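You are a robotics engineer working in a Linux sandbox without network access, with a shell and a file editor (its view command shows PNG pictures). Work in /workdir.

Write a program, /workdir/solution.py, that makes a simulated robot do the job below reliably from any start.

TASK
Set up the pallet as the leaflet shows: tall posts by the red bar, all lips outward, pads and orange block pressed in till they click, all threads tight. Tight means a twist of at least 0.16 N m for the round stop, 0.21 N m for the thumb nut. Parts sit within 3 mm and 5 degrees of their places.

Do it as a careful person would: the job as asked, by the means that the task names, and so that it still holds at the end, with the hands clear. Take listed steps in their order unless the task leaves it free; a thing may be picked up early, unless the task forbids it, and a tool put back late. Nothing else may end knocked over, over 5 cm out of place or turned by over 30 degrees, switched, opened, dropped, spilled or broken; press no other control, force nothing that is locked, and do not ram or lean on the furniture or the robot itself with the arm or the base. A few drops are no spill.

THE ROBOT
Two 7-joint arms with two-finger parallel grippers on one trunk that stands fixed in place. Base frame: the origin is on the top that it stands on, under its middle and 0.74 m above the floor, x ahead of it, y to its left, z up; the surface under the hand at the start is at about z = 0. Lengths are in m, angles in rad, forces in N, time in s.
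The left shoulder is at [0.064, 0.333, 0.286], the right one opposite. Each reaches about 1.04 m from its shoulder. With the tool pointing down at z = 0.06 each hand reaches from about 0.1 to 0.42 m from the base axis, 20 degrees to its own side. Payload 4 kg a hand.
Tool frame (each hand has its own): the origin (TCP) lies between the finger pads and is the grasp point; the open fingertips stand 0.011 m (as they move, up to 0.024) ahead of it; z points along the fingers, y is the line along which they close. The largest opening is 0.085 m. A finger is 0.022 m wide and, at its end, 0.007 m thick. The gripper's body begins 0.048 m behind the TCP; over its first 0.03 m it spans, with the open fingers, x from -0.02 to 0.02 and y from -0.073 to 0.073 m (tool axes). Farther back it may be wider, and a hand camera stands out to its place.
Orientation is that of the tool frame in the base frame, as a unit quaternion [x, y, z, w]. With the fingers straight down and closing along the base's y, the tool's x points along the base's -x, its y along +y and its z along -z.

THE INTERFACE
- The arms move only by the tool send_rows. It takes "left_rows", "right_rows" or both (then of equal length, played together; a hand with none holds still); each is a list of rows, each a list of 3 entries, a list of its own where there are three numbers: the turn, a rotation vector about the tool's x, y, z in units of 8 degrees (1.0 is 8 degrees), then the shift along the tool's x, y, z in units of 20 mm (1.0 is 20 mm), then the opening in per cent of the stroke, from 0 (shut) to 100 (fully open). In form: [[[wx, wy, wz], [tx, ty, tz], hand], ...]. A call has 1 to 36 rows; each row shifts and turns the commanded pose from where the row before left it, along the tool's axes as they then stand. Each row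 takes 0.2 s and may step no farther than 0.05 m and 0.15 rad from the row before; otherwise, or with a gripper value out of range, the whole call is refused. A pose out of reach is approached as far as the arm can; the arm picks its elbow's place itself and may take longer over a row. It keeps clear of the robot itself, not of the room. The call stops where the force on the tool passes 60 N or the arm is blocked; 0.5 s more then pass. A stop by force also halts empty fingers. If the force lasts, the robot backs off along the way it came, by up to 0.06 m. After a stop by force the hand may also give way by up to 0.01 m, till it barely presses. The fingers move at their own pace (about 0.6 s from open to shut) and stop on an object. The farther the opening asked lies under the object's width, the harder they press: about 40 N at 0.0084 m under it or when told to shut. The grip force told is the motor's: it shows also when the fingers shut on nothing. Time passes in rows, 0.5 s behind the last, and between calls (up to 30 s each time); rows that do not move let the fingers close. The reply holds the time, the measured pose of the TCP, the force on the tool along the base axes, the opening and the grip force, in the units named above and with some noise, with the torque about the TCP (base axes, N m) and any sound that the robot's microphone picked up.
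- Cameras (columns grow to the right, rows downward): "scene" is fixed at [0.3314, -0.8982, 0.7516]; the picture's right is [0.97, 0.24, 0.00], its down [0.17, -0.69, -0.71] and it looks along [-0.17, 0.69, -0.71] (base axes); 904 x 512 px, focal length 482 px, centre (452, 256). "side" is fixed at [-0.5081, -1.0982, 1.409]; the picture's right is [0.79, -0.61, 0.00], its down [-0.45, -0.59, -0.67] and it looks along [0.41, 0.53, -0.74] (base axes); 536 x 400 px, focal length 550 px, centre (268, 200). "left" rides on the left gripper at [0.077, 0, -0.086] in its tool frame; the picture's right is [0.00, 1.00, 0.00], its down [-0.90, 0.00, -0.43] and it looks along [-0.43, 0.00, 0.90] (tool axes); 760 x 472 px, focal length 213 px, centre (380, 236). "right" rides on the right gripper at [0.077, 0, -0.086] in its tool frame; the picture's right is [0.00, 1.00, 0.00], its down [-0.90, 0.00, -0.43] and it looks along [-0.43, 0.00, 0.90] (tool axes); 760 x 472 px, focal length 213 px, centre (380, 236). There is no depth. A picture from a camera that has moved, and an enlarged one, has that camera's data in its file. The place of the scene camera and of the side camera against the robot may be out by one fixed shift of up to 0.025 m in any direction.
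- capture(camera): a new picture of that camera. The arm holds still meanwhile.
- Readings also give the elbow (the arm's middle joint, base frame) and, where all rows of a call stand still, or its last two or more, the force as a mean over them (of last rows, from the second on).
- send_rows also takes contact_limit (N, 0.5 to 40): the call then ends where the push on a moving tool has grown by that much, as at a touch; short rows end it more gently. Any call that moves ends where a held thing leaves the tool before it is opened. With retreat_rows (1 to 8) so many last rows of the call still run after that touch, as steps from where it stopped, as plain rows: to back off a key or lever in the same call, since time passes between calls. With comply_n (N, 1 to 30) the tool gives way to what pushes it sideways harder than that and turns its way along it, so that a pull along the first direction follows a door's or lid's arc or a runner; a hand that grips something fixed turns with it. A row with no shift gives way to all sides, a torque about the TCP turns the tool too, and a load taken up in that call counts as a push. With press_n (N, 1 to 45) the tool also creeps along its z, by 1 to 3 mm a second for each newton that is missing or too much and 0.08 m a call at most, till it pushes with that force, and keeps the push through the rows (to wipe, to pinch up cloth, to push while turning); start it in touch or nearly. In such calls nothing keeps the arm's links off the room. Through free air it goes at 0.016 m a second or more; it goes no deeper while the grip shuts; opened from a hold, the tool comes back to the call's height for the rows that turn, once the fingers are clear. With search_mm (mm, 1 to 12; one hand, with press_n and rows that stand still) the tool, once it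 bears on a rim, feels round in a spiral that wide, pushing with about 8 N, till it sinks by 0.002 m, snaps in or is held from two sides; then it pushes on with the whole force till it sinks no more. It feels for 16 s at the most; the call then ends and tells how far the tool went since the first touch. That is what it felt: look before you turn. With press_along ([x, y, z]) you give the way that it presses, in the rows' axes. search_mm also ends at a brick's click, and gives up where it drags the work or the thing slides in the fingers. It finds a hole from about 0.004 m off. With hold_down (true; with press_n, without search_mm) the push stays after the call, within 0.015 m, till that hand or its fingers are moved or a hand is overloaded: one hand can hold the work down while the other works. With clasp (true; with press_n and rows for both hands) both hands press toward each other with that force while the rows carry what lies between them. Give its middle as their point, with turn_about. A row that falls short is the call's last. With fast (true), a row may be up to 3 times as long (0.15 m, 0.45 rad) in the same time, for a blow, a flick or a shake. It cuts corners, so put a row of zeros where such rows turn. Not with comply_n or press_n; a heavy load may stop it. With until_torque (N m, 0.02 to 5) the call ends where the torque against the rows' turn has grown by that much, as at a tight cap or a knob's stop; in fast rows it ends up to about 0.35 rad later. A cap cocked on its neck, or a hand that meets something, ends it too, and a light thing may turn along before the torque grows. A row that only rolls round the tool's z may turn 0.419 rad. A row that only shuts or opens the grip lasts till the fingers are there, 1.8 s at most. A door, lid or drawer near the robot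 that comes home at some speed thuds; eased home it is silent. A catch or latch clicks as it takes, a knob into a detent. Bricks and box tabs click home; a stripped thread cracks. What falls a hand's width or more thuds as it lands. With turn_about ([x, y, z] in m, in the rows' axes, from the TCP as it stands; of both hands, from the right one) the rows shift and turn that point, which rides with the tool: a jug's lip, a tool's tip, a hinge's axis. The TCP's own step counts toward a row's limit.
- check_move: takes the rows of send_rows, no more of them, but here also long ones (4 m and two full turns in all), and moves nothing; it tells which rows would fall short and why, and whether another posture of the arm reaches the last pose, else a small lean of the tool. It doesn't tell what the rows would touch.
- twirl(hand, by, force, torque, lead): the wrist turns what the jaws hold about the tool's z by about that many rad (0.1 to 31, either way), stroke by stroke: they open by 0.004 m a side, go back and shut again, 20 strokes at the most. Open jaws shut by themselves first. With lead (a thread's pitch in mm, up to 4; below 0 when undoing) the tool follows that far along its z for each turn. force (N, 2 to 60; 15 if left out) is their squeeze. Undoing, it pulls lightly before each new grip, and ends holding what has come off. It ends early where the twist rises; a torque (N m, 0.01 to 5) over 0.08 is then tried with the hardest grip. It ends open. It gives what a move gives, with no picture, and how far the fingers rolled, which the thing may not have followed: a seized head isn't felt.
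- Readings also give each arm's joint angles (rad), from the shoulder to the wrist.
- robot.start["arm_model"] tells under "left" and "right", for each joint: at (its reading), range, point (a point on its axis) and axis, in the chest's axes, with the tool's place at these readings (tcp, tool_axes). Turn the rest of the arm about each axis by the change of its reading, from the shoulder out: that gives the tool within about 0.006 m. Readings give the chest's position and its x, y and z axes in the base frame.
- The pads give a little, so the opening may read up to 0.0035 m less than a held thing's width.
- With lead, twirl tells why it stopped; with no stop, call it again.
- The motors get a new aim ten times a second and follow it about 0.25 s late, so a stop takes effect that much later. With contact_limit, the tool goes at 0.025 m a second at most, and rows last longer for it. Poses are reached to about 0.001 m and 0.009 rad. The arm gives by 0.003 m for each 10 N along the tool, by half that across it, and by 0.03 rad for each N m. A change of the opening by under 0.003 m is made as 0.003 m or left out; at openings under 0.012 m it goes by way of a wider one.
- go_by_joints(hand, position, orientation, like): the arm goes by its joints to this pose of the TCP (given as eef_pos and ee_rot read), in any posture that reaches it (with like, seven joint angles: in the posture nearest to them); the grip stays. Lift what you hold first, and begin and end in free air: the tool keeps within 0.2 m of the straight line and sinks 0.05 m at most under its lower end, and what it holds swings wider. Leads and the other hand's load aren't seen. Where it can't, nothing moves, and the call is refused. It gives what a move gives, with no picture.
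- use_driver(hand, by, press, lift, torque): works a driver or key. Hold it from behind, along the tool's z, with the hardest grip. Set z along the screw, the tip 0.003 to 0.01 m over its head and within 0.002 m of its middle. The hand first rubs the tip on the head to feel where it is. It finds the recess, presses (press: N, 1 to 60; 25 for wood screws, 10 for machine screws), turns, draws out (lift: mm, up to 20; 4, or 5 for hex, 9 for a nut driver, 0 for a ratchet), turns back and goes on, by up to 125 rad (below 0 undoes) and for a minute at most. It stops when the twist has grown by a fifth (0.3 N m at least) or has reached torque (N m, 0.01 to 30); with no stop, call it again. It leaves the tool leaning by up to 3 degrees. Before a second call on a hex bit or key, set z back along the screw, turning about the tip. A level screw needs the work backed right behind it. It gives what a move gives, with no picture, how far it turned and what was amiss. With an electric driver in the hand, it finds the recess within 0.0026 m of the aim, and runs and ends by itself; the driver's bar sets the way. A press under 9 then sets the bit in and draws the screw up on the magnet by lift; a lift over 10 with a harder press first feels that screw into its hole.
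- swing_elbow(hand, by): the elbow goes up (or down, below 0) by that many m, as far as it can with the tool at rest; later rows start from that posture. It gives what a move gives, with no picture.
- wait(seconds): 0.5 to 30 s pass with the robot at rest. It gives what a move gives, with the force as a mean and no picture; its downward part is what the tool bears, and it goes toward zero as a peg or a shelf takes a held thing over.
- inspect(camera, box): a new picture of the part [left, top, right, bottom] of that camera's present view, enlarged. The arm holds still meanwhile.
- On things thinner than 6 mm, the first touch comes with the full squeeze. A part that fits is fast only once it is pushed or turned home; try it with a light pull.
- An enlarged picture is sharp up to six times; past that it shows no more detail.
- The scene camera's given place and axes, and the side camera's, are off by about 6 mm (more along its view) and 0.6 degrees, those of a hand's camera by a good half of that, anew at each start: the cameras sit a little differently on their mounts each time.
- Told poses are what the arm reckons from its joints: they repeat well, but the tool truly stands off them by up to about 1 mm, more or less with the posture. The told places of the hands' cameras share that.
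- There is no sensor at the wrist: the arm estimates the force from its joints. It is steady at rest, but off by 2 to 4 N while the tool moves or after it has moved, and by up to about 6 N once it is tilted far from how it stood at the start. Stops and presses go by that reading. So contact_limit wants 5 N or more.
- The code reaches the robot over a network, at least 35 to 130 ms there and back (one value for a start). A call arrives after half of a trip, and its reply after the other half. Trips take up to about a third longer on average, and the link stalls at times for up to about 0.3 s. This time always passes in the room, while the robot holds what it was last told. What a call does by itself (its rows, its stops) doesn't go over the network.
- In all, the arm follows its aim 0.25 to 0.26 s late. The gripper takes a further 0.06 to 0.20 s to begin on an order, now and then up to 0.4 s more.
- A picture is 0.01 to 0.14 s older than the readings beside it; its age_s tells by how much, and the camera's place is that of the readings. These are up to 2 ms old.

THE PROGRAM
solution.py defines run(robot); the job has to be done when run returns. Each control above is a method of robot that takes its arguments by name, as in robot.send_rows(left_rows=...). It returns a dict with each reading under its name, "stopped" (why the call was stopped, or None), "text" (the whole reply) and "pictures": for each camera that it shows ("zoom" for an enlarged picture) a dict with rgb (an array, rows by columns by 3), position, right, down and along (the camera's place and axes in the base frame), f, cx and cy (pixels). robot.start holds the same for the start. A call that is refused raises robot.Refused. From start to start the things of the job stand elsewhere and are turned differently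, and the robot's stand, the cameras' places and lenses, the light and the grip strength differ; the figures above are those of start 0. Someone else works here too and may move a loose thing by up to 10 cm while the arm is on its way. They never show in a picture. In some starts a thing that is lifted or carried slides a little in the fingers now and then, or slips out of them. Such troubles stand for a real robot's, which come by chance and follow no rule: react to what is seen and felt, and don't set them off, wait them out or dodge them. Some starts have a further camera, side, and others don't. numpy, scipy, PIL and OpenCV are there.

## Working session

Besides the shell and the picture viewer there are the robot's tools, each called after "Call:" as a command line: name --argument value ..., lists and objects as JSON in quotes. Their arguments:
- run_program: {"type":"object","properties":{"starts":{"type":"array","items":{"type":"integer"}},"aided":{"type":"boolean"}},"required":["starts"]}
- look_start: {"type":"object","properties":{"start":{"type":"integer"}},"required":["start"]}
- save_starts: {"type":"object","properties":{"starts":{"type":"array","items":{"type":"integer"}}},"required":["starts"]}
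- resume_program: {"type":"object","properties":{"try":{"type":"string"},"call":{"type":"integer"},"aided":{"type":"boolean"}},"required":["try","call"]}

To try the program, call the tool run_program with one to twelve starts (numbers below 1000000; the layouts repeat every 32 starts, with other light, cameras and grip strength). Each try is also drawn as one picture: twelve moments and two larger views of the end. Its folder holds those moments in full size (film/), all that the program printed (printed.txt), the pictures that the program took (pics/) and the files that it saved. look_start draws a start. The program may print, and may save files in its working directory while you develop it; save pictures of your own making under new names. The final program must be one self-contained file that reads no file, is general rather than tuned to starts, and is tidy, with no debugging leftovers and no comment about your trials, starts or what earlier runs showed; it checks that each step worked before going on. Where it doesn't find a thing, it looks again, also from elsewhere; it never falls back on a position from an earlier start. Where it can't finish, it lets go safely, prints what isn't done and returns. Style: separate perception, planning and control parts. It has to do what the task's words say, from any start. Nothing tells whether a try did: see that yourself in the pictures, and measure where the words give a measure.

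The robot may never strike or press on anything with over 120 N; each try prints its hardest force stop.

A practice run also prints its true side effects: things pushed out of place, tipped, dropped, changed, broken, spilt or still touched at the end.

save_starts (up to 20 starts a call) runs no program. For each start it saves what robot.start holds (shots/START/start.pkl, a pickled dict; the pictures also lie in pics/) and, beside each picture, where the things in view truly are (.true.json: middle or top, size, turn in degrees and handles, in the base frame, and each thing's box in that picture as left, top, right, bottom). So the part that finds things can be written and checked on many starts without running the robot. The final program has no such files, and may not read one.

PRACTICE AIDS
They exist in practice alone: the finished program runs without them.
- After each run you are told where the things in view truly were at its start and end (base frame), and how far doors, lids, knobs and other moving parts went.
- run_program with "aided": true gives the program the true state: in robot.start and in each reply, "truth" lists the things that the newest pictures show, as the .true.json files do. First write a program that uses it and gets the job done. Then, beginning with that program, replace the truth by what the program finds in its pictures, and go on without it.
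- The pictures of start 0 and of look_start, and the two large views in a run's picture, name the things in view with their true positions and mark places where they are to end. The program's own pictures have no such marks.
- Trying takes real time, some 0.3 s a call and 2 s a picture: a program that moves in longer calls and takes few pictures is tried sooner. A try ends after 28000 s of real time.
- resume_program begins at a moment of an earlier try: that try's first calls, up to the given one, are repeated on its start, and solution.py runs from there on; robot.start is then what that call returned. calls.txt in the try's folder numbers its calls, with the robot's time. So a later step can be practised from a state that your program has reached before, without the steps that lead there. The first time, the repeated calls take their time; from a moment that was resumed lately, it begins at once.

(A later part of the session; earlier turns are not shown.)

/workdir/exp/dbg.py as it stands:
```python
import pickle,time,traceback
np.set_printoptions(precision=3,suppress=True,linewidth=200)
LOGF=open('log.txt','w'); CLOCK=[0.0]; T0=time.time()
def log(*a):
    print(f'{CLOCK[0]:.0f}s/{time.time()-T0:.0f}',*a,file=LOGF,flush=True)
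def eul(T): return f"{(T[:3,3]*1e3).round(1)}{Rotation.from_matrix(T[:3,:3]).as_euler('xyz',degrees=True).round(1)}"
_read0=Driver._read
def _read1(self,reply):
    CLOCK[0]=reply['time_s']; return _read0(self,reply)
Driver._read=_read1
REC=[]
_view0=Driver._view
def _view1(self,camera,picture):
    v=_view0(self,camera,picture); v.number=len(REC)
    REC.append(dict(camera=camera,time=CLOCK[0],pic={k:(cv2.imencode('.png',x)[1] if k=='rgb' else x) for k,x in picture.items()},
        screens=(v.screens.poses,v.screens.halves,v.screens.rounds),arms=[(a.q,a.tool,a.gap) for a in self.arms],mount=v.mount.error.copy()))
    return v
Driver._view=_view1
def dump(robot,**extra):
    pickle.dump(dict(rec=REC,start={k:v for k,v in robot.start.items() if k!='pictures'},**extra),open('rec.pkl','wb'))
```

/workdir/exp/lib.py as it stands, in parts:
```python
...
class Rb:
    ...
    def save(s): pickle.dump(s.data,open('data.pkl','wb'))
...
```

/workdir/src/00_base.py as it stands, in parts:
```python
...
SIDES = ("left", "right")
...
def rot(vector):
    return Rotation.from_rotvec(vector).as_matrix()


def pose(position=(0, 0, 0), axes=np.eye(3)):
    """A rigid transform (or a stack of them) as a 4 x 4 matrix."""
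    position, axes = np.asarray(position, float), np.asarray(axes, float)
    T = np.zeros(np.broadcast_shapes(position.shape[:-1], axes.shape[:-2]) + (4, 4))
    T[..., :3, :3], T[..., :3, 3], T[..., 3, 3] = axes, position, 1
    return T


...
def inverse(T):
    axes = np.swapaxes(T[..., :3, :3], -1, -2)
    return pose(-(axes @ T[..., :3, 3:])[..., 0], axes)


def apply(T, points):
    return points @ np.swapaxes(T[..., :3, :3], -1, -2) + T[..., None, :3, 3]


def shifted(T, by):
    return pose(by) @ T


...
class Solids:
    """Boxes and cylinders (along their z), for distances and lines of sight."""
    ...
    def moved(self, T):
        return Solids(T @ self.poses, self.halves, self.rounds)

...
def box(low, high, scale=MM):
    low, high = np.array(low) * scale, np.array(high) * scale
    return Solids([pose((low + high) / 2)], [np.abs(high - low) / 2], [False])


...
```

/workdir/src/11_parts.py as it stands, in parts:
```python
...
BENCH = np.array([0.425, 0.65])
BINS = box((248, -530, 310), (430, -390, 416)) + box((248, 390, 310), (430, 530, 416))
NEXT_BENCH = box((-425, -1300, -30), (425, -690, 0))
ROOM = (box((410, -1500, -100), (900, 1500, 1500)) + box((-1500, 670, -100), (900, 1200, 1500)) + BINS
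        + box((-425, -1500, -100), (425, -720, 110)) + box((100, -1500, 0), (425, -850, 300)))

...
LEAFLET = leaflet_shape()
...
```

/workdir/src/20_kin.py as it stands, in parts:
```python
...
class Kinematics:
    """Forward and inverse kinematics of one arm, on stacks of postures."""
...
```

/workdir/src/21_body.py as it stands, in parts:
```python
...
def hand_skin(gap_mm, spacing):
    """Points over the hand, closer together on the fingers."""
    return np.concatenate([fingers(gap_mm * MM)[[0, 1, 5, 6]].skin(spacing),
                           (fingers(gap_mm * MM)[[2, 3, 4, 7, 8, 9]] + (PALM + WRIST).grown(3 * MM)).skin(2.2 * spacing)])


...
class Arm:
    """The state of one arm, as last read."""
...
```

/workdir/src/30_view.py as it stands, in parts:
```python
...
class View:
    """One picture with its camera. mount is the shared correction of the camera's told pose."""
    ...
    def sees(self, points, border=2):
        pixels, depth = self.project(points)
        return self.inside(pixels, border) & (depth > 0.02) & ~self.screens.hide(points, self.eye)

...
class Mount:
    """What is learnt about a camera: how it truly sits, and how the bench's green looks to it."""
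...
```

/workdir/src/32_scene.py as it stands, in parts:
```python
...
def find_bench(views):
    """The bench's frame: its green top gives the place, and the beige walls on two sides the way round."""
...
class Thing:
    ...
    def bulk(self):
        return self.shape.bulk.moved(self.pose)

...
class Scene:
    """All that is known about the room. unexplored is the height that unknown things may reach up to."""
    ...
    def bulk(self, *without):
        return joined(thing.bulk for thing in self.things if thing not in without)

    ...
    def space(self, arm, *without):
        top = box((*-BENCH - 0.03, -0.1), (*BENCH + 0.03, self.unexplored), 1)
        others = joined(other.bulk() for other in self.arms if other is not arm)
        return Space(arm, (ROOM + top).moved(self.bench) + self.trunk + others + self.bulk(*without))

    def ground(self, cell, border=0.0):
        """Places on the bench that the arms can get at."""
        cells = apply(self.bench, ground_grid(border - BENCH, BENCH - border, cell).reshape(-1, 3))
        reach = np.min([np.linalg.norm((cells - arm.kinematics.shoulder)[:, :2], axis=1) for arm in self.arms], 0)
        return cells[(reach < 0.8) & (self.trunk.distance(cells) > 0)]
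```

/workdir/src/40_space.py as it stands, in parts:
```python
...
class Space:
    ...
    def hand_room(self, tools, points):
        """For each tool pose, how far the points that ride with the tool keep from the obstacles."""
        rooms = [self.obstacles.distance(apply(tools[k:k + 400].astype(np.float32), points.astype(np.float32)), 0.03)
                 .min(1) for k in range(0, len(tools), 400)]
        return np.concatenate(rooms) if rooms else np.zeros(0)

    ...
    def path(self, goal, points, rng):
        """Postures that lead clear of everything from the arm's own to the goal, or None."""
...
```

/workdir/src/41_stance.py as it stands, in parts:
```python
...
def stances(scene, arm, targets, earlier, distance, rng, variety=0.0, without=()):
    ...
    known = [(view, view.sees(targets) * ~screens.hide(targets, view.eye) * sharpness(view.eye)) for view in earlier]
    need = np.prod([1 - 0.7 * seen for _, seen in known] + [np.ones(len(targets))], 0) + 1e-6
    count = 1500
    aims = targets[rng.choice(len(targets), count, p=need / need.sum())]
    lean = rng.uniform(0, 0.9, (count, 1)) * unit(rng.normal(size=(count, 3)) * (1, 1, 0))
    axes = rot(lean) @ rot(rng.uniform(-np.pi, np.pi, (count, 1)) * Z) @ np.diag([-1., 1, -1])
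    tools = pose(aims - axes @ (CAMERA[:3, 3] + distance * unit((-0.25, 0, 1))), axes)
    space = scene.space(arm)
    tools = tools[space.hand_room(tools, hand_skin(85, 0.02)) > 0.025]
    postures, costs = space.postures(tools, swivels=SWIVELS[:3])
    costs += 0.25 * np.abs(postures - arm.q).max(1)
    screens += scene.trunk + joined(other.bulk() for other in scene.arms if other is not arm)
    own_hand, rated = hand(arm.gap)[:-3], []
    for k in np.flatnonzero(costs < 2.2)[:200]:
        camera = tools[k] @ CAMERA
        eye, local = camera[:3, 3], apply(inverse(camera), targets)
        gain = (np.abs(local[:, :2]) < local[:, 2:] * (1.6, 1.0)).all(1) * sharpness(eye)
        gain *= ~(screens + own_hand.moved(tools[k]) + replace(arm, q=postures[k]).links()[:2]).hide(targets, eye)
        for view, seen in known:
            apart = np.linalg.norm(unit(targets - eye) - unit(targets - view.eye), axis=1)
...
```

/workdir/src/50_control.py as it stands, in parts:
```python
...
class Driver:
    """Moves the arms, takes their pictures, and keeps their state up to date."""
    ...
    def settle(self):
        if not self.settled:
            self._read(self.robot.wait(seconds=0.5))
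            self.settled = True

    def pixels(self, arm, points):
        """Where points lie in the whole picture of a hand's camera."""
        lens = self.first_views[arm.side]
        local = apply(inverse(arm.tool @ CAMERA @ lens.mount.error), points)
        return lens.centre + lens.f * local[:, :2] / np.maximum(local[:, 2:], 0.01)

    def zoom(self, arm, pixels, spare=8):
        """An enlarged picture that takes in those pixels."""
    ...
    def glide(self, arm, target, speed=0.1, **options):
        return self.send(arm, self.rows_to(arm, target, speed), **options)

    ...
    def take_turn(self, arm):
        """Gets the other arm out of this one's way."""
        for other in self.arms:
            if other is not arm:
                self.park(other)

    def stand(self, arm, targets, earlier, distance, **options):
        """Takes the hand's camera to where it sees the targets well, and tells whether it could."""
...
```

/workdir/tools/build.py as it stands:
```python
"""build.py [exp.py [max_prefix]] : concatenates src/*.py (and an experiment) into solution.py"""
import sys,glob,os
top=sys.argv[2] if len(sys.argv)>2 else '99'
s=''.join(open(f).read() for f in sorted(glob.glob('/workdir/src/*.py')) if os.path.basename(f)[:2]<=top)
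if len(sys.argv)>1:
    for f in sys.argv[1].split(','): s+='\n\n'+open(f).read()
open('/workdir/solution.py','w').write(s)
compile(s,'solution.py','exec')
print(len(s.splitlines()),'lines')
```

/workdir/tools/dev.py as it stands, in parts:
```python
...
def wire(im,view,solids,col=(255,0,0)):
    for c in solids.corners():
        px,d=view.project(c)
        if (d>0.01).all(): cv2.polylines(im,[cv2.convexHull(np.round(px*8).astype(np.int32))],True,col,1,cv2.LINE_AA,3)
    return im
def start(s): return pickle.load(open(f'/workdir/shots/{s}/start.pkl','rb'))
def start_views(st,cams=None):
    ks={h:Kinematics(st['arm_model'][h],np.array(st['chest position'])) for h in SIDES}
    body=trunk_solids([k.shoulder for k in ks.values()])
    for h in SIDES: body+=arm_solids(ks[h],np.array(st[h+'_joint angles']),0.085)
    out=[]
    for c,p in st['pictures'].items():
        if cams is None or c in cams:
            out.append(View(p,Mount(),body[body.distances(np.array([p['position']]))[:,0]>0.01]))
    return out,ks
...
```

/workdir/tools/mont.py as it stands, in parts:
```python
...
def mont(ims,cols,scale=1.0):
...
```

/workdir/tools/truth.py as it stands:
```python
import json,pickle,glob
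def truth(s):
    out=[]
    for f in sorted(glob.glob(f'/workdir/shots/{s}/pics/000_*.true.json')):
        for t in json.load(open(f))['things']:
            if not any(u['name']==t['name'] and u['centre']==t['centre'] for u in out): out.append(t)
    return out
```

```bash
cd /workdir && python3 - <<'E'
import re
p='src/11_parts.py'; s=open(p).read()
s=s.replace('''NEXT_BENCH = box((-425, -1300, -30), (425, -690, 0))
''','')
s=s.replace('''        + box((-425, -1500, -100), (425, -720, 110)) + box((100, -1500, 0), (425, -850, 300)))''','''        + box((-425, -1500, -100), (425, -720, 150)) + box((120, -1500, 0), (425, -700, 700)))''')
open(p,'w').write(s)
p='src/41_stance.py'; s=open(p).read()
s=s.replace('''    tools = tools[space.hand_room(tools, hand_skin(85, 0.02)) > 0.025]
''','''    tools = tools[(np.abs(apply(inverse(scene.bench), tools[:, :3, 3])[:, :2]) < BENCH + 0.03).all(1)]
    tools = tools[space.hand_room(tools, hand_skin(85, 0.02)) > 0.025]
''')
s=s.replace('''    costs += 0.25 * np.abs(postures - arm.q).max(1)
''','''    costs += 0.25 * np.abs(postures - arm.q).max(1)
''')
open(p,'w').write(s)
p='tools/dev.py'; s=open(p).read()
s=s[:s.index('def start_views')]+'''def eul(T): return f"{(T[:3,3]*1e3).round(1)}{Rotation.from_matrix(T[:3,:3]).as_euler('xyz',degrees=True).round(1)}"
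def log(*a): print(*a)
def load(run,fresh=True):
    """views of a recorded run, and a Scene"""
    d=pickle.load(open(glob.glob(f'/workdir/runs/{run}/rec.pkl')[0],'rb')); st=d['start']
    arms=[Arm(h,Kinematics(st['arm_model'][h],np.array(st['chest position']))) for h in SIDES]
    mounts={}; views=[]
    for k,r in enumerate(d['rec']):
        p=dict(r['pic']); p['rgb']=cv2.imdecode(p['rgb'],1)
        m=mounts.setdefault(r['camera'],Mount())
        if not fresh: m.error=r['mount']
        v=View(p,m,Solids(*r['screens'])); v.camera=r['camera']; v.number=k; v.time=r['time']; v.arms=r['arms']; views.append(v)
    for a,(q,t,g) in zip(arms,d['rec'][-1]['arms']): a.q,a.tool,a.gap=q,t,g
    return views,Scene(arms),d
'''
open(p,'w').write(s)
E
cat > exp/survey.py <<'E'
def run(robot):
    d=Driver(robot); sc=d.scene
    sc.bench=find_bench(list(d.first_views.values())); log('bench',eul(sc.bench))
    try:
        for arm in d.arms:
            if arm.tool[2,3]<0.32: d.glide(arm,shifted(arm.tool,(0.32-arm.tool[2,3])*Z))
        views=[];cells=sc.ground(0.05,0.04)
        for arm in d.arms[::-1]:
            d.take_turn(arm)
            for k in range(3):
                if not d.stand(arm,cells,views,0.5): log('no stance'); continue
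                d.settle(); size=d.first_views[arm.side].size
                px=d.pixels(arm,cells); px=px[((px>0)&(px<size)).all(1)]
                tile=(px//(size/2))@(1,2)
                for t in np.unique(tile):
                    if (tile==t).sum()>6: views.append(d.zoom(arm,(np.array([t%2,t//2])+[[0,0],[1,1]])*size/2,10))
                log('stance',arm.side,eul(arm.tool),arm.q,len(views))
    finally: dump(robot)
E
python3 tools/build.py exp/dbg.py,exp/survey.py; cat tools/mont.py tools/m.py; python3 - <<'E'
import sys; sys.path.insert(0,'/workdir/tools')
exec(open('/workdir/tools/dev.py').read())
views,sc,d=load('011_start17')
print(len(views),[ (v.camera,round(v.f)) for v in views])
mont([v.rgb for v in views[4:20]],4,0.55,'a') if 0 else None
E
```

```text
1242 lines
import pickle,sys,numpy as np
from PIL import Image
def mont(ims,cols,scale=1.0):
    ims=[Image.fromarray(i) if isinstance(i,np.ndarray) else i for i in ims]
    ims=[i.resize((int(i.width*scale),int(i.height*scale)),Image.LANCZOS) for i in ims]
    w=max(i.width for i in ims);h=max(i.height for i in ims)
    rows=(len(ims)+cols-1)//cols
    M=Image.new('RGB',(w*cols,h*rows))
    for k,i in enumerate(ims): M.paste(i,((k%cols)*w,(k//cols)*h))
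    return M
import sys
sys.path.insert(0,'/workdir/tools')
from mont import *
out,cols,scale=sys.argv[1],int(sys.argv[2]),float(sys.argv[3])
mont([Image.open(f).convert('RGB') for f in sys.argv[4:]],cols,scale).save('/workdir/view/'+out+'.png')
35 [('scene', 624), ('right', 213), ('left', 213), ('side', 550), ('right', 408), ('right', 408), ('right', 408), ('right', 408), ('right', 408), ('right', 408), ('right', 408), ('right', 408), ('right', 408), ('right', 408), ('right', 408), ('right', 408), ('right', 408), ('right', 408), ('right', 408), ('right', 408), ('left', 408), ('left', 408), ('left', 408), ('left', 408), ('left', 408), ('left', 408), ('left', 408), ('left', 408), ('left', 408), ('left', 408), ('left', 408), ('left', 408), ('left', 408), ('left', 408), ('left', 408)]
```

Call:
run_program --starts '[4,5,9,19,24,28,29,30]'

```text
start 4: the program ran to its end; ended at 64 s after 49 calls; force stops 0; side effects: none; picture: runs/012_start4/film.png
truly, at the start (base frame, m): pallet deck middle [0.226, 0.16, 0.03], turned -98.0 degrees; tall post middle [0.237, 0.606, 0.042], turned 87.0 degrees; tall post middle [0.406, 0.481, 0.019], turned 121.0 degrees; short post middle [0.034, 0.472, 0.031], turned 69.0 degrees; short post middle [0.19, 0.398, 0.037], turned -92.0 degrees; end bar middle [0.308, -0.064, 0.024], turned 35.0 degrees; rest pad middle [0.139, -0.045, 0.009], turned 54.0 degrees; rest pad middle [0.052, -0.138, 0.009], turned 64.0 degrees; rest pad middle [0.178, -0.18, 0.015], turned -90.0 degrees; rest pad middle [0.207, -0.331, 0.009], turned 124.0 degrees; data block middle [0.258, -0.346, 0.01], turned 158.0 degrees; round stop middle [0.334, -0.291, 0.018], turned -120.0 degrees; thumb nut middle [0.108, -0.229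, 0.009], turned 49.0 degrees; thumb nut middle [0.357, -0.142, 0.009], turned 83.0 degrees; leaflet middle [0.519, 0.181, 0.133], turned -105.0 degrees; pad board middle [0.24, -0.155, 0.007], turned -90.0 degrees
truly, at the end (base frame, m): pallet deck middle [0.226, 0.16, 0.03], turned -98.0 degrees; tall post middle [0.237, 0.606, 0.042], turned 87.0 degrees; tall post middle [0.406, 0.481, 0.019], turned 121.0 degrees; short post middle [0.034, 0.472, 0.031], turned 69.0 degrees; short post middle [0.19, 0.398, 0.037], turned -92.0 degrees; end bar middle [0.308, -0.064, 0.024], turned 35.0 degrees; rest pad middle [0.139, -0.045, 0.009], turned 54.0 degrees; rest pad middle [0.052, -0.138, 0.009], turned 64.0 degrees; rest pad middle [0.178, -0.18, 0.015], turned -90.0 degrees; rest pad middle [0.207, -0.331, 0.009], turned 124.0 degrees; data block middle [0.258, -0.346, 0.01], turned 158.0 degrees; round stop middle [0.334, -0.291, 0.018], turned -120.0 degrees; thumb nut middle [0.108, -0.229, 0.009], turned 49.0 degrees; thumb nut middle [0.357, -0.142, 0.009], turned 83.0 degrees; bushes bin middle [0.613, -0.31, 0.363], turned -90.0 degrees; pad board middle [0.24, -0.155, 0.007], turned -90.0 degrees

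start 5: the program ran to its end; ended at 58 s after 45 calls; force stops 0; side effects: none; picture: runs/012_start5/film.png
truly, at the start (base frame, m): pallet deck middle [0.311, 0.115, 0.03], turned 103.0 degrees; tall post middle [0.414, 0.531, 0.017], turned -120.0 degrees; tall post middle [0.445, 0.352, 0.042], turned 55.0 degrees; short post middle [0.276, 0.547, 0.031], turned 2.0 degrees; short post middle [0.244, 0.34, 0.037], turned -89.0 degrees; end bar middle [0.338, -0.179, 0.024], turned -131.0 degrees; rest pad middle [0.125, -0.042, 0.009], turned -5.0 degrees; rest pad middle [0.267, -0.223, 0.015], turned -80.0 degrees; rest pad middle [0.075, -0.129, 0.009], turned -32.0 degrees; rest pad middle [0.038, -0.252, 0.009], turned -94.0 degrees; data block middle [0.401, -0.295, 0.016], turned -80.0 degrees; round stop middle [0.169, -0.348, 0.018], turned -11.0 degrees; thumb nut middle [0.239, -0.135, 0.012], turned 132.0 degrees; thumb nut middle [0.223, -0.218, 0.009], turned -53.0 degrees; dowels bin middle [0.663, 0.56, 0.363], turned -90.0 degrees; post holder middle [0.289, 0.385, 0.009], turned -89.0 degrees
truly, at the end (base frame, m): pallet deck middle [0.311, 0.115, 0.03], turned 103.0 degrees; tall post middle [0.414, 0.531, 0.017], turned -120.0 degrees; tall post middle [0.445, 0.352, 0.042], turned 55.0 degrees; short post middle [0.276, 0.547, 0.031], turned 2.0 degrees; short post middle [0.244, 0.34, 0.037], turned -89.0 degrees; end bar middle [0.338, -0.179, 0.024], turned -131.0 degrees; rest pad middle [0.125, -0.042, 0.009], turned -5.0 degrees; rest pad middle [0.267, -0.223, 0.015], turned -80.0 degrees; rest pad middle [0.075, -0.129, 0.009], turned -32.0 degrees; rest pad middle [0.038, -0.252, 0.009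], turned -94.0 degrees; data block middle [0.401, -0.295, 0.016], turned -80.0 degrees; round stop middle [0.169, -0.348, 0.018], turned -11.0 degrees; thumb nut middle [0.239, -0.135, 0.012], turned 132.0 degrees; thumb nut middle [0.223, -0.218, 0.009], turned -53.0 degrees; leaflet middle [0.598, 0.137, 0.133], turned -86.0 degrees; bushes bin middle [0.663, -0.36, 0.363], turned -90.0 degrees

start 9: the program ran to its end; ended at 57 s after 45 calls; force stops 0; side effects: none; picture: runs/012_start9/film.png
truly, at the start (base frame, m): pallet deck middle [0.249, 0.087, 0.03], turned 0.0 degrees; tall post middle [0.463, 0.417, 0.019], turned -98.0 degrees; tall post middle [0.369, 0.269, 0.042], turned 143.0 degrees; short post middle [0.149, 0.485, 0.017], turned -174.0 degrees; short post middle [0.051, 0.235, 0.031], turned 21.0 degrees; end bar middle [0.391, -0.108, 0.023], turned -85.0 degrees; rest pad middle [0.238, -0.138, 0.015], turned -85.0 degrees; rest pad middle [0.149, -0.054, 0.009], turned -93.0 degrees; rest pad middle [0.246, -0.238, 0.015], turned -85.0 degrees; rest pad middle [0.166, -0.284, 0.009], turned 162.0 degrees; data block middle [0.369, -0.271, 0.016], turned -85.0 degrees; round stop middle [0.304, -0.259, 0.031], turned -49.0 degrees; thumb nut middle [0.28, -0.363, 0.009], turned 129.0 degrees; thumb nut middle [0.404, -0.05, 0.009], turned -143.0 degrees; leaflet middle [0.573, 0.093, 0.133], turned -86.0 degrees; bushes bin middle [0.663, -0.36, 0.363], turned -90.0 degrees
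truly, at the end (base frame, m): pallet deck middle [0.249, 0.087, 0.03], turned 0.0 degrees; tall post middle [0.463, 0.417, 0.019], turned -98.0 degrees; tall post middle [0.369, 0.269, 0.042], turned 143.0 degrees; short post middle [0.149, 0.485, 0.017], turned -174.0 degrees; short post middle [0.051, 0.235, 0.031], turned 21.0 degrees; end bar middle [0.391, -0.108, 0.023], turned -85.0 degrees; rest pad middle [0.238, -0.138, 0.015], turned -85.0 degrees; rest pad middle [0.149, -0.054, 0.009], turned -93.0 degrees; rest pad middle [0.246, -0.238, 0.015], turned -85.0 degrees; rest pad middle [0.166, -0.284, 0.009], turned 162.0 degrees; data block middle [0.369, -0.271, 0.016], turned -85.0 degrees; round stop middle [0.304, -0.259, 0.031], turned -49.0 degrees; thumb nut middle [0.28, -0.363, 0.009], turned 129.0 degrees; thumb nut middle [0.404, -0.05, 0.009], turned -143.0 degrees; dowels bin middle [0.663, 0.56, 0.363], turned -90.0 degrees; bushes bin middle [0.663, -0.36, 0.363], turned -90.0 degrees

start 19: the program ran to its end; ended at 49 s after 45 calls; force stops 0; side effects: none; picture: runs/012_start19/film.png
truly, at the start (base frame, m): pallet deck middle [0.216, -0.093, 0.03], turned 90.0 degrees; tall post middle [0.358, 0.35, 0.042], turned -12.0 degrees; tall post middle [0.367, 0.132, 0.048], turned -82.0 degrees; short post middle [0.12, 0.241, 0.031], turned -101.0 degrees; short post middle [0.117, 0.117, 0.031], turned 25.0 degrees; end bar middle [0.32, -0.333, 0.024], turned -90.0 degrees; rest pad middle [0.165, -0.296, 0.009], turned -41.0 degrees; rest pad middle [0.296, -0.272, 0.009], turned 42.0 degrees; rest pad middle [0.134, -0.37, 0.009], turned 157.0 degrees; rest pad middle [0.219, -0.542, 0.009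], turned -11.0 degrees; data block middle [0.346, -0.531, 0.01], turned -3.0 degrees; round stop middle [0.49, -0.323, 0.018], turned 37.0 degrees; thumb nut middle [0.424, -0.11, 0.009], turned -51.0 degrees; thumb nut middle [0.407, -0.55, 0.009], turned -131.0 degrees; leaflet middle [0.581, -0.081, 0.133], turned -92.0 degrees; bushes bin middle [0.663, -0.56, 0.363], turned -90.0 degrees
truly, at the end (base frame, m): pallet deck middle [0.216, -0.093, 0.03], turned 90.0 degrees; tall post middle [0.358, 0.35, 0.042], turned -12.0 degrees; tall post middle [0.367, 0.132, 0.048], turned -82.0 degrees; short post middle [0.12, 0.241, 0.031], turned -101.0 degrees; short post middle [0.117, 0.117, 0.031], turned 25.0 degrees; end bar middle [0.32, -0.333, 0.024], turned -90.0 degrees; rest pad middle [0.165, -0.296, 0.009], turned -41.0 degrees; rest pad middle [0.296, -0.272, 0.009], turned 42.0 degrees; rest pad middle [0.134, -0.37, 0.009], turned 157.0 degrees; rest pad middle [0.219, -0.542, 0.009], turned -11.0 degrees; data block middle [0.346, -0.531, 0.01], turned -3.0 degrees; round stop middle [0.49, -0.323, 0.018], turned 37.0 degrees; thumb nut middle [0.424, -0.11, 0.009], turned -51.0 degrees; thumb nut middle [0.407, -0.55, 0.009], turned -131.0 degrees; dowels bin middle [0.663, 0.36, 0.363], turned -90.0 degrees; post holder middle [0.316, 0.171, 0.009], turned -82.0 degrees

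start 24: the program ran to its end; ended at 54 s after 47 calls; force stops 0; side effects: none; picture: runs/012_start24/film.png
truly, at the start (base frame, m): pallet deck middle [0.176, -0.074, 0.03], turned -92.0 degrees; tall post middle [0.408, 0.31, 0.042], turned -88.0 degrees; tall post middle [0.507, 0.13, 0.042], turned 9.0 degrees; short post middle [0.049, 0.151, 0.031], turned -56.0 degrees; short post middle [0.245, 0.145, 0.037], turned -90.0 degrees; end bar middle [0.326, -0.283, 0.024], turned -89.0 degrees; rest pad middle [0.144, -0.329, 0.009], turned 101.0 degrees; rest pad middle [0.185, -0.291, 0.009], turned 25.0 degrees; rest pad middle [0.159, -0.402, 0.009], turned -22.0 degrees; rest pad middle [0.318, -0.502, 0.009], turned -165.0 degrees; data block middle [0.368, -0.446, 0.016], turned -85.0 degrees; round stop middle [0.297, -0.418, 0.031], turned -178.0 degrees; thumb nut middle [0.226, -0.267, 0.014], turned 11.0 degrees; thumb nut middle [0.319, -0.56, 0.009], turned 9.0 degrees; bushes bin middle [0.663, -0.56, 0.363], turned -90.0 degrees; leaflet middle [0.577, -0.153, 0.133], turned -92.0 degrees
truly, at the end (base frame, m): pallet deck middle [0.176, -0.074, 0.03], turned -92.0 degrees; tall post middle [0.408, 0.31, 0.042], turned -88.0 degrees; tall post middle [0.507, 0.13, 0.042], turned 9.0 degrees; short post middle [0.049, 0.151, 0.031], turned -56.0 degrees; short post middle [0.245, 0.145, 0.037], turned -90.0 degrees; end bar middle [0.326, -0.283, 0.024], turned -89.0 degrees; rest pad middle [0.144, -0.329, 0.009], turned 101.0 degrees; rest pad middle [0.185, -0.291, 0.009], turned 25.0 degrees; rest pad middle [0.159, -0.402, 0.009], turned -22.0 degrees; rest pad middle [0.318, -0.502, 0.009], turned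 -165.0 degrees; data block middle [0.368, -0.446, 0.016], turned -85.0 degrees; round stop middle [0.297, -0.418, 0.031], turned -178.0 degrees; thumb nut middle [0.226, -0.267, 0.014], turned 11.0 degrees; thumb nut middle [0.319, -0.56, 0.009], turned 9.0 degrees; pad board middle [0.304, -0.384, 0.007], turned -85.0 degrees; bushes bin middle [0.663, -0.56, 0.363], turned -90.0 degrees

start 28: the program ran to its end; ended at 70 s after 48 calls; force stops 0; side effects: none; picture: runs/012_start28/film.png
truly, at the start (base frame, m): pallet deck middle [0.341, -0.272, 0.03], turned 101.0 degrees; tall post middle [-0.027, -0.68, 0.042], turned 151.0 degrees; tall post middle [0.021, -0.457, 0.042], turned 129.0 degrees; short post middle [0.201, -0.684, 0.031], turned -116.0 degrees; short post middle [0.205, -0.495, 0.037], turned 90.0 degrees; end bar middle [0.117, -0.118, 0.01], turned -32.0 degrees; rest pad middle [0.321, -0.072, 0.009], turned 50.0 degrees; rest pad middle [0.222, 0.03, 0.015], turned 90.0 degrees; rest pad middle [0.222, 0.08, 0.015], turned 90.0 degrees; rest pad middle [0.4, 0.097, 0.009], turned -133.0 degrees; data block middle [0.102, 0.123, 0.016], turned 90.0 degrees; round stop middle [0.173, 0.095, 0.031], turned 166.0 degrees; thumb nut middle [0.036, 0.113, 0.009], turned -56.0 degrees; thumb nut middle [0.307, 0.027, 0.009], turned 63.0 degrees; pad board middle [0.16, 0.055, 0.007], turned 90.0 degrees; post holder middle [0.16, -0.54, 0.009], turned 90.0 degrees
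truly, at the end (base frame, m): pallet deck middle [0.341, -0.272, 0.03], turned 101.0 degrees; tall post middle [-0.027, -0.68, 0.042], turned 151.0 degrees; tall post middle [0.021, -0.457, 0.042], turned 129.0 degrees; short post middle [0.201, -0.684, 0.031], turned -116.0 degrees; short post middle [0.205, -0.495, 0.037], turned 90.0 degrees; end bar middle [0.117, -0.118, 0.01], turned -32.0 degrees; rest pad middle [0.321, -0.072, 0.009], turned 50.0 degrees; rest pad middle [0.222, 0.03, 0.015], turned 90.0 degrees; rest pad middle [0.222, 0.08, 0.015], turned 90.0 degrees; rest pad middle [0.4, 0.097, 0.009], turned -133.0 degrees; data block middle [0.102, 0.123, 0.016], turned 90.0 degrees; round stop middle [0.173, 0.095, 0.031], turned 166.0 degrees; thumb nut middle [0.036, 0.113, 0.009], turned -56.0 degrees; thumb nut middle [0.307, 0.027, 0.009], turned 63.0 degrees

start 29: the program ran to its end; ended at 50 s after 46 calls; force stops 0; side effects: none; picture: runs/012_start29/film.png
truly, at the start (base frame, m): pallet deck middle [0.347, -0.048, 0.03], turned -88.0 degrees; tall post middle [0.447, 0.245, 0.042], turned 162.0 degrees; tall post middle [0.346, 0.118, 0.035], turned -88.0 degrees; short post middle [0.364, 0.386, 0.031], turned -44.0 degrees; short post middle [0.163, 0.129, 0.031], turned 123.0 degrees; end bar middle [0.32, -0.283, 0.024], turned -90.0 degrees; rest pad middle [0.159, -0.218, 0.009], turned 157.0 degrees; rest pad middle [0.148, -0.346, 0.009], turned -25.0 degrees; rest pad middle [0.228, -0.38, 0.015], turned -90.0 degrees; rest pad middle [0.313, -0.506, 0.009], turned 14.0 degrees; data block middle [0.455, -0.494, 0.01], turned -75.0 degrees; round stop middle [0.138, -0.409, 0.018], turned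 54.0 degrees; thumb nut middle [0.442, -0.411, 0.009], turned -138.0 degrees; thumb nut middle [0.155, -0.471, 0.009], turned -35.0 degrees; leaflet middle [0.59, -0.081, 0.133], turned -93.0 degrees; bushes bin middle [0.663, -0.51, 0.363], turned -90.0 degrees
truly, at the end (base frame, m): pallet deck middle [0.347, -0.048, 0.03], turned -88.0 degrees; tall post middle [0.447, 0.245, 0.042], turned 162.0 degrees; tall post middle [0.346, 0.118, 0.035], turned -88.0 degrees; short post middle [0.364, 0.386, 0.031], turned -44.0 degrees; short post middle [0.163, 0.129, 0.031], turned 123.0 degrees; end bar middle [0.32, -0.283, 0.024], turned -90.0 degrees; rest pad middle [0.159, -0.218, 0.009], turned 157.0 degrees; rest pad middle [0.148, -0.346, 0.009], turned -25.0 degrees; rest pad middle [0.228, -0.38, 0.015], turned -90.0 degrees; rest pad middle [0.313, -0.506, 0.009], turned 14.0 degrees; data block middle [0.455, -0.494, 0.01], turned -75.0 degrees; round stop middle [0.138, -0.409, 0.018], turned 54.0 degrees; thumb nut middle [0.442, -0.411, 0.009], turned -138.0 degrees; thumb nut middle [0.155, -0.471, 0.009], turned -35.0 degrees; bushes bin middle [0.663, -0.51, 0.363], turned -90.0 degrees

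start 30: the program ran to its end; ended at 68 s after 51 calls; force stops 0; side effects: none; picture: runs/012_start30/film.png
truly, at the start (base frame, m): pallet deck middle [0.27, -0.02, 0.03], turned -86.0 degrees; tall post middle [0.223, 0.464, 0.017], turned 74.0 degrees; tall post middle [0.345, 0.262, 0.048], turned -70.0 degrees; short post middle [0.032, 0.226, 0.031], turned -164.0 degrees; short post middle [0.055, 0.14, 0.031], turned 135.0 degrees; end bar middle [0.308, -0.285, 0.024], turned 54.0 degrees; rest pad middle [0.008, -0.158, 0.009], turned -38.0 degrees; rest pad middle [0.026, -0.247, 0.009], turned -172.0 degrees; rest pad middle [0.075, -0.242, 0.009], turned -82.0 degrees; rest pad middle [0.33, -0.482, 0.009], turned -134.0 degrees; data block middle [0.237, -0.521, 0.01], turned 131.0 degrees; round stop middle [0.212, -0.225, 0.025], turned 50.0 degrees; thumb nut middle [0.122, -0.055, 0.009], turned -42.0 degrees; thumb nut middle [0.383, -0.437, 0.009], turned -176.0 degrees; bushes bin middle [0.613, -0.51, 0.363], turned -90.0 degrees; leaflet middle [0.533, -0.145, 0.133], turned -99.0 degrees
truly, at the end (base frame, m): pallet deck middle [0.27, -0.02, 0.03], turned -86.0 degrees; tall post middle [0.223, 0.464, 0.017], turned 74.0 degrees; tall post middle [0.345, 0.262, 0.048], turned -70.0 degrees; short post middle [0.032, 0.226, 0.031], turned -164.0 degrees; short post middle [0.055, 0.14, 0.031], turned 135.0 degrees; end bar middle [0.308, -0.285, 0.024], turned 54.0 degrees; rest pad middle [0.008, -0.158, 0.009], turned -38.0 degrees; rest pad middle [0.026, -0.247, 0.009], turned -172.0 degrees; rest pad middle [0.075, -0.242, 0.009], turned -82.0 degrees; rest pad middle [0.33, -0.482, 0.009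], turned -134.0 degrees; data block middle [0.237, -0.521, 0.01], turned 131.0 degrees; round stop middle [0.212, -0.225, 0.025], turned 50.0 degrees; thumb nut middle [0.122, -0.055, 0.009], turned -42.0 degrees; thumb nut middle [0.383, -0.437, 0.009], turned -176.0 degrees; bushes bin middle [0.613, -0.51, 0.363], turned -90.0 degrees
```

```bash
cd /workdir && cat > /tmp/a.py <<'E'
exec(open('/workdir/tools/dev.py').read())
from truth import truth
ims=[]
for run,s in (('012_start4',4),('012_start9',9),('012_start30',30)):
    views,sc,d=load(run)
    t=[x for x in truth(s) if x['name']=='leaflet'][0]
    T=pose([*t['centre'][:2],0],rot(Z*np.radians(t['yaw'])))
    c=[]
    for v in views[4:]:
        pts=apply(T,LEAFLET.points); n=v.sees(pts).mean()
        c.append((n,v.number,v))
    for n,k,v in sorted(c,reverse=True)[:3]:
        im=v.rgb.copy(); wire(im,v,LEAFLET.solids.moved(T)); wire(im,v,LEAFLET.bulk[1:].moved(T),(0,0,255)); ims.append(im)
print(t)
mont(ims,3,0.8).save('view/a.png')
E
PYTHONPATH=$PYTHONPATH:tools python3 /tmp/a.py
```

```text
{'name': 'leaflet', 'centre': [0.533, -0.145, 0.133], 'size': [0.42, 0.193, 0.265], 'yaw': -99.0, 'tilt': 0, 'foot_top_z': [0.0, 0.265], 'box': [69, 206, 463, 442]}
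```

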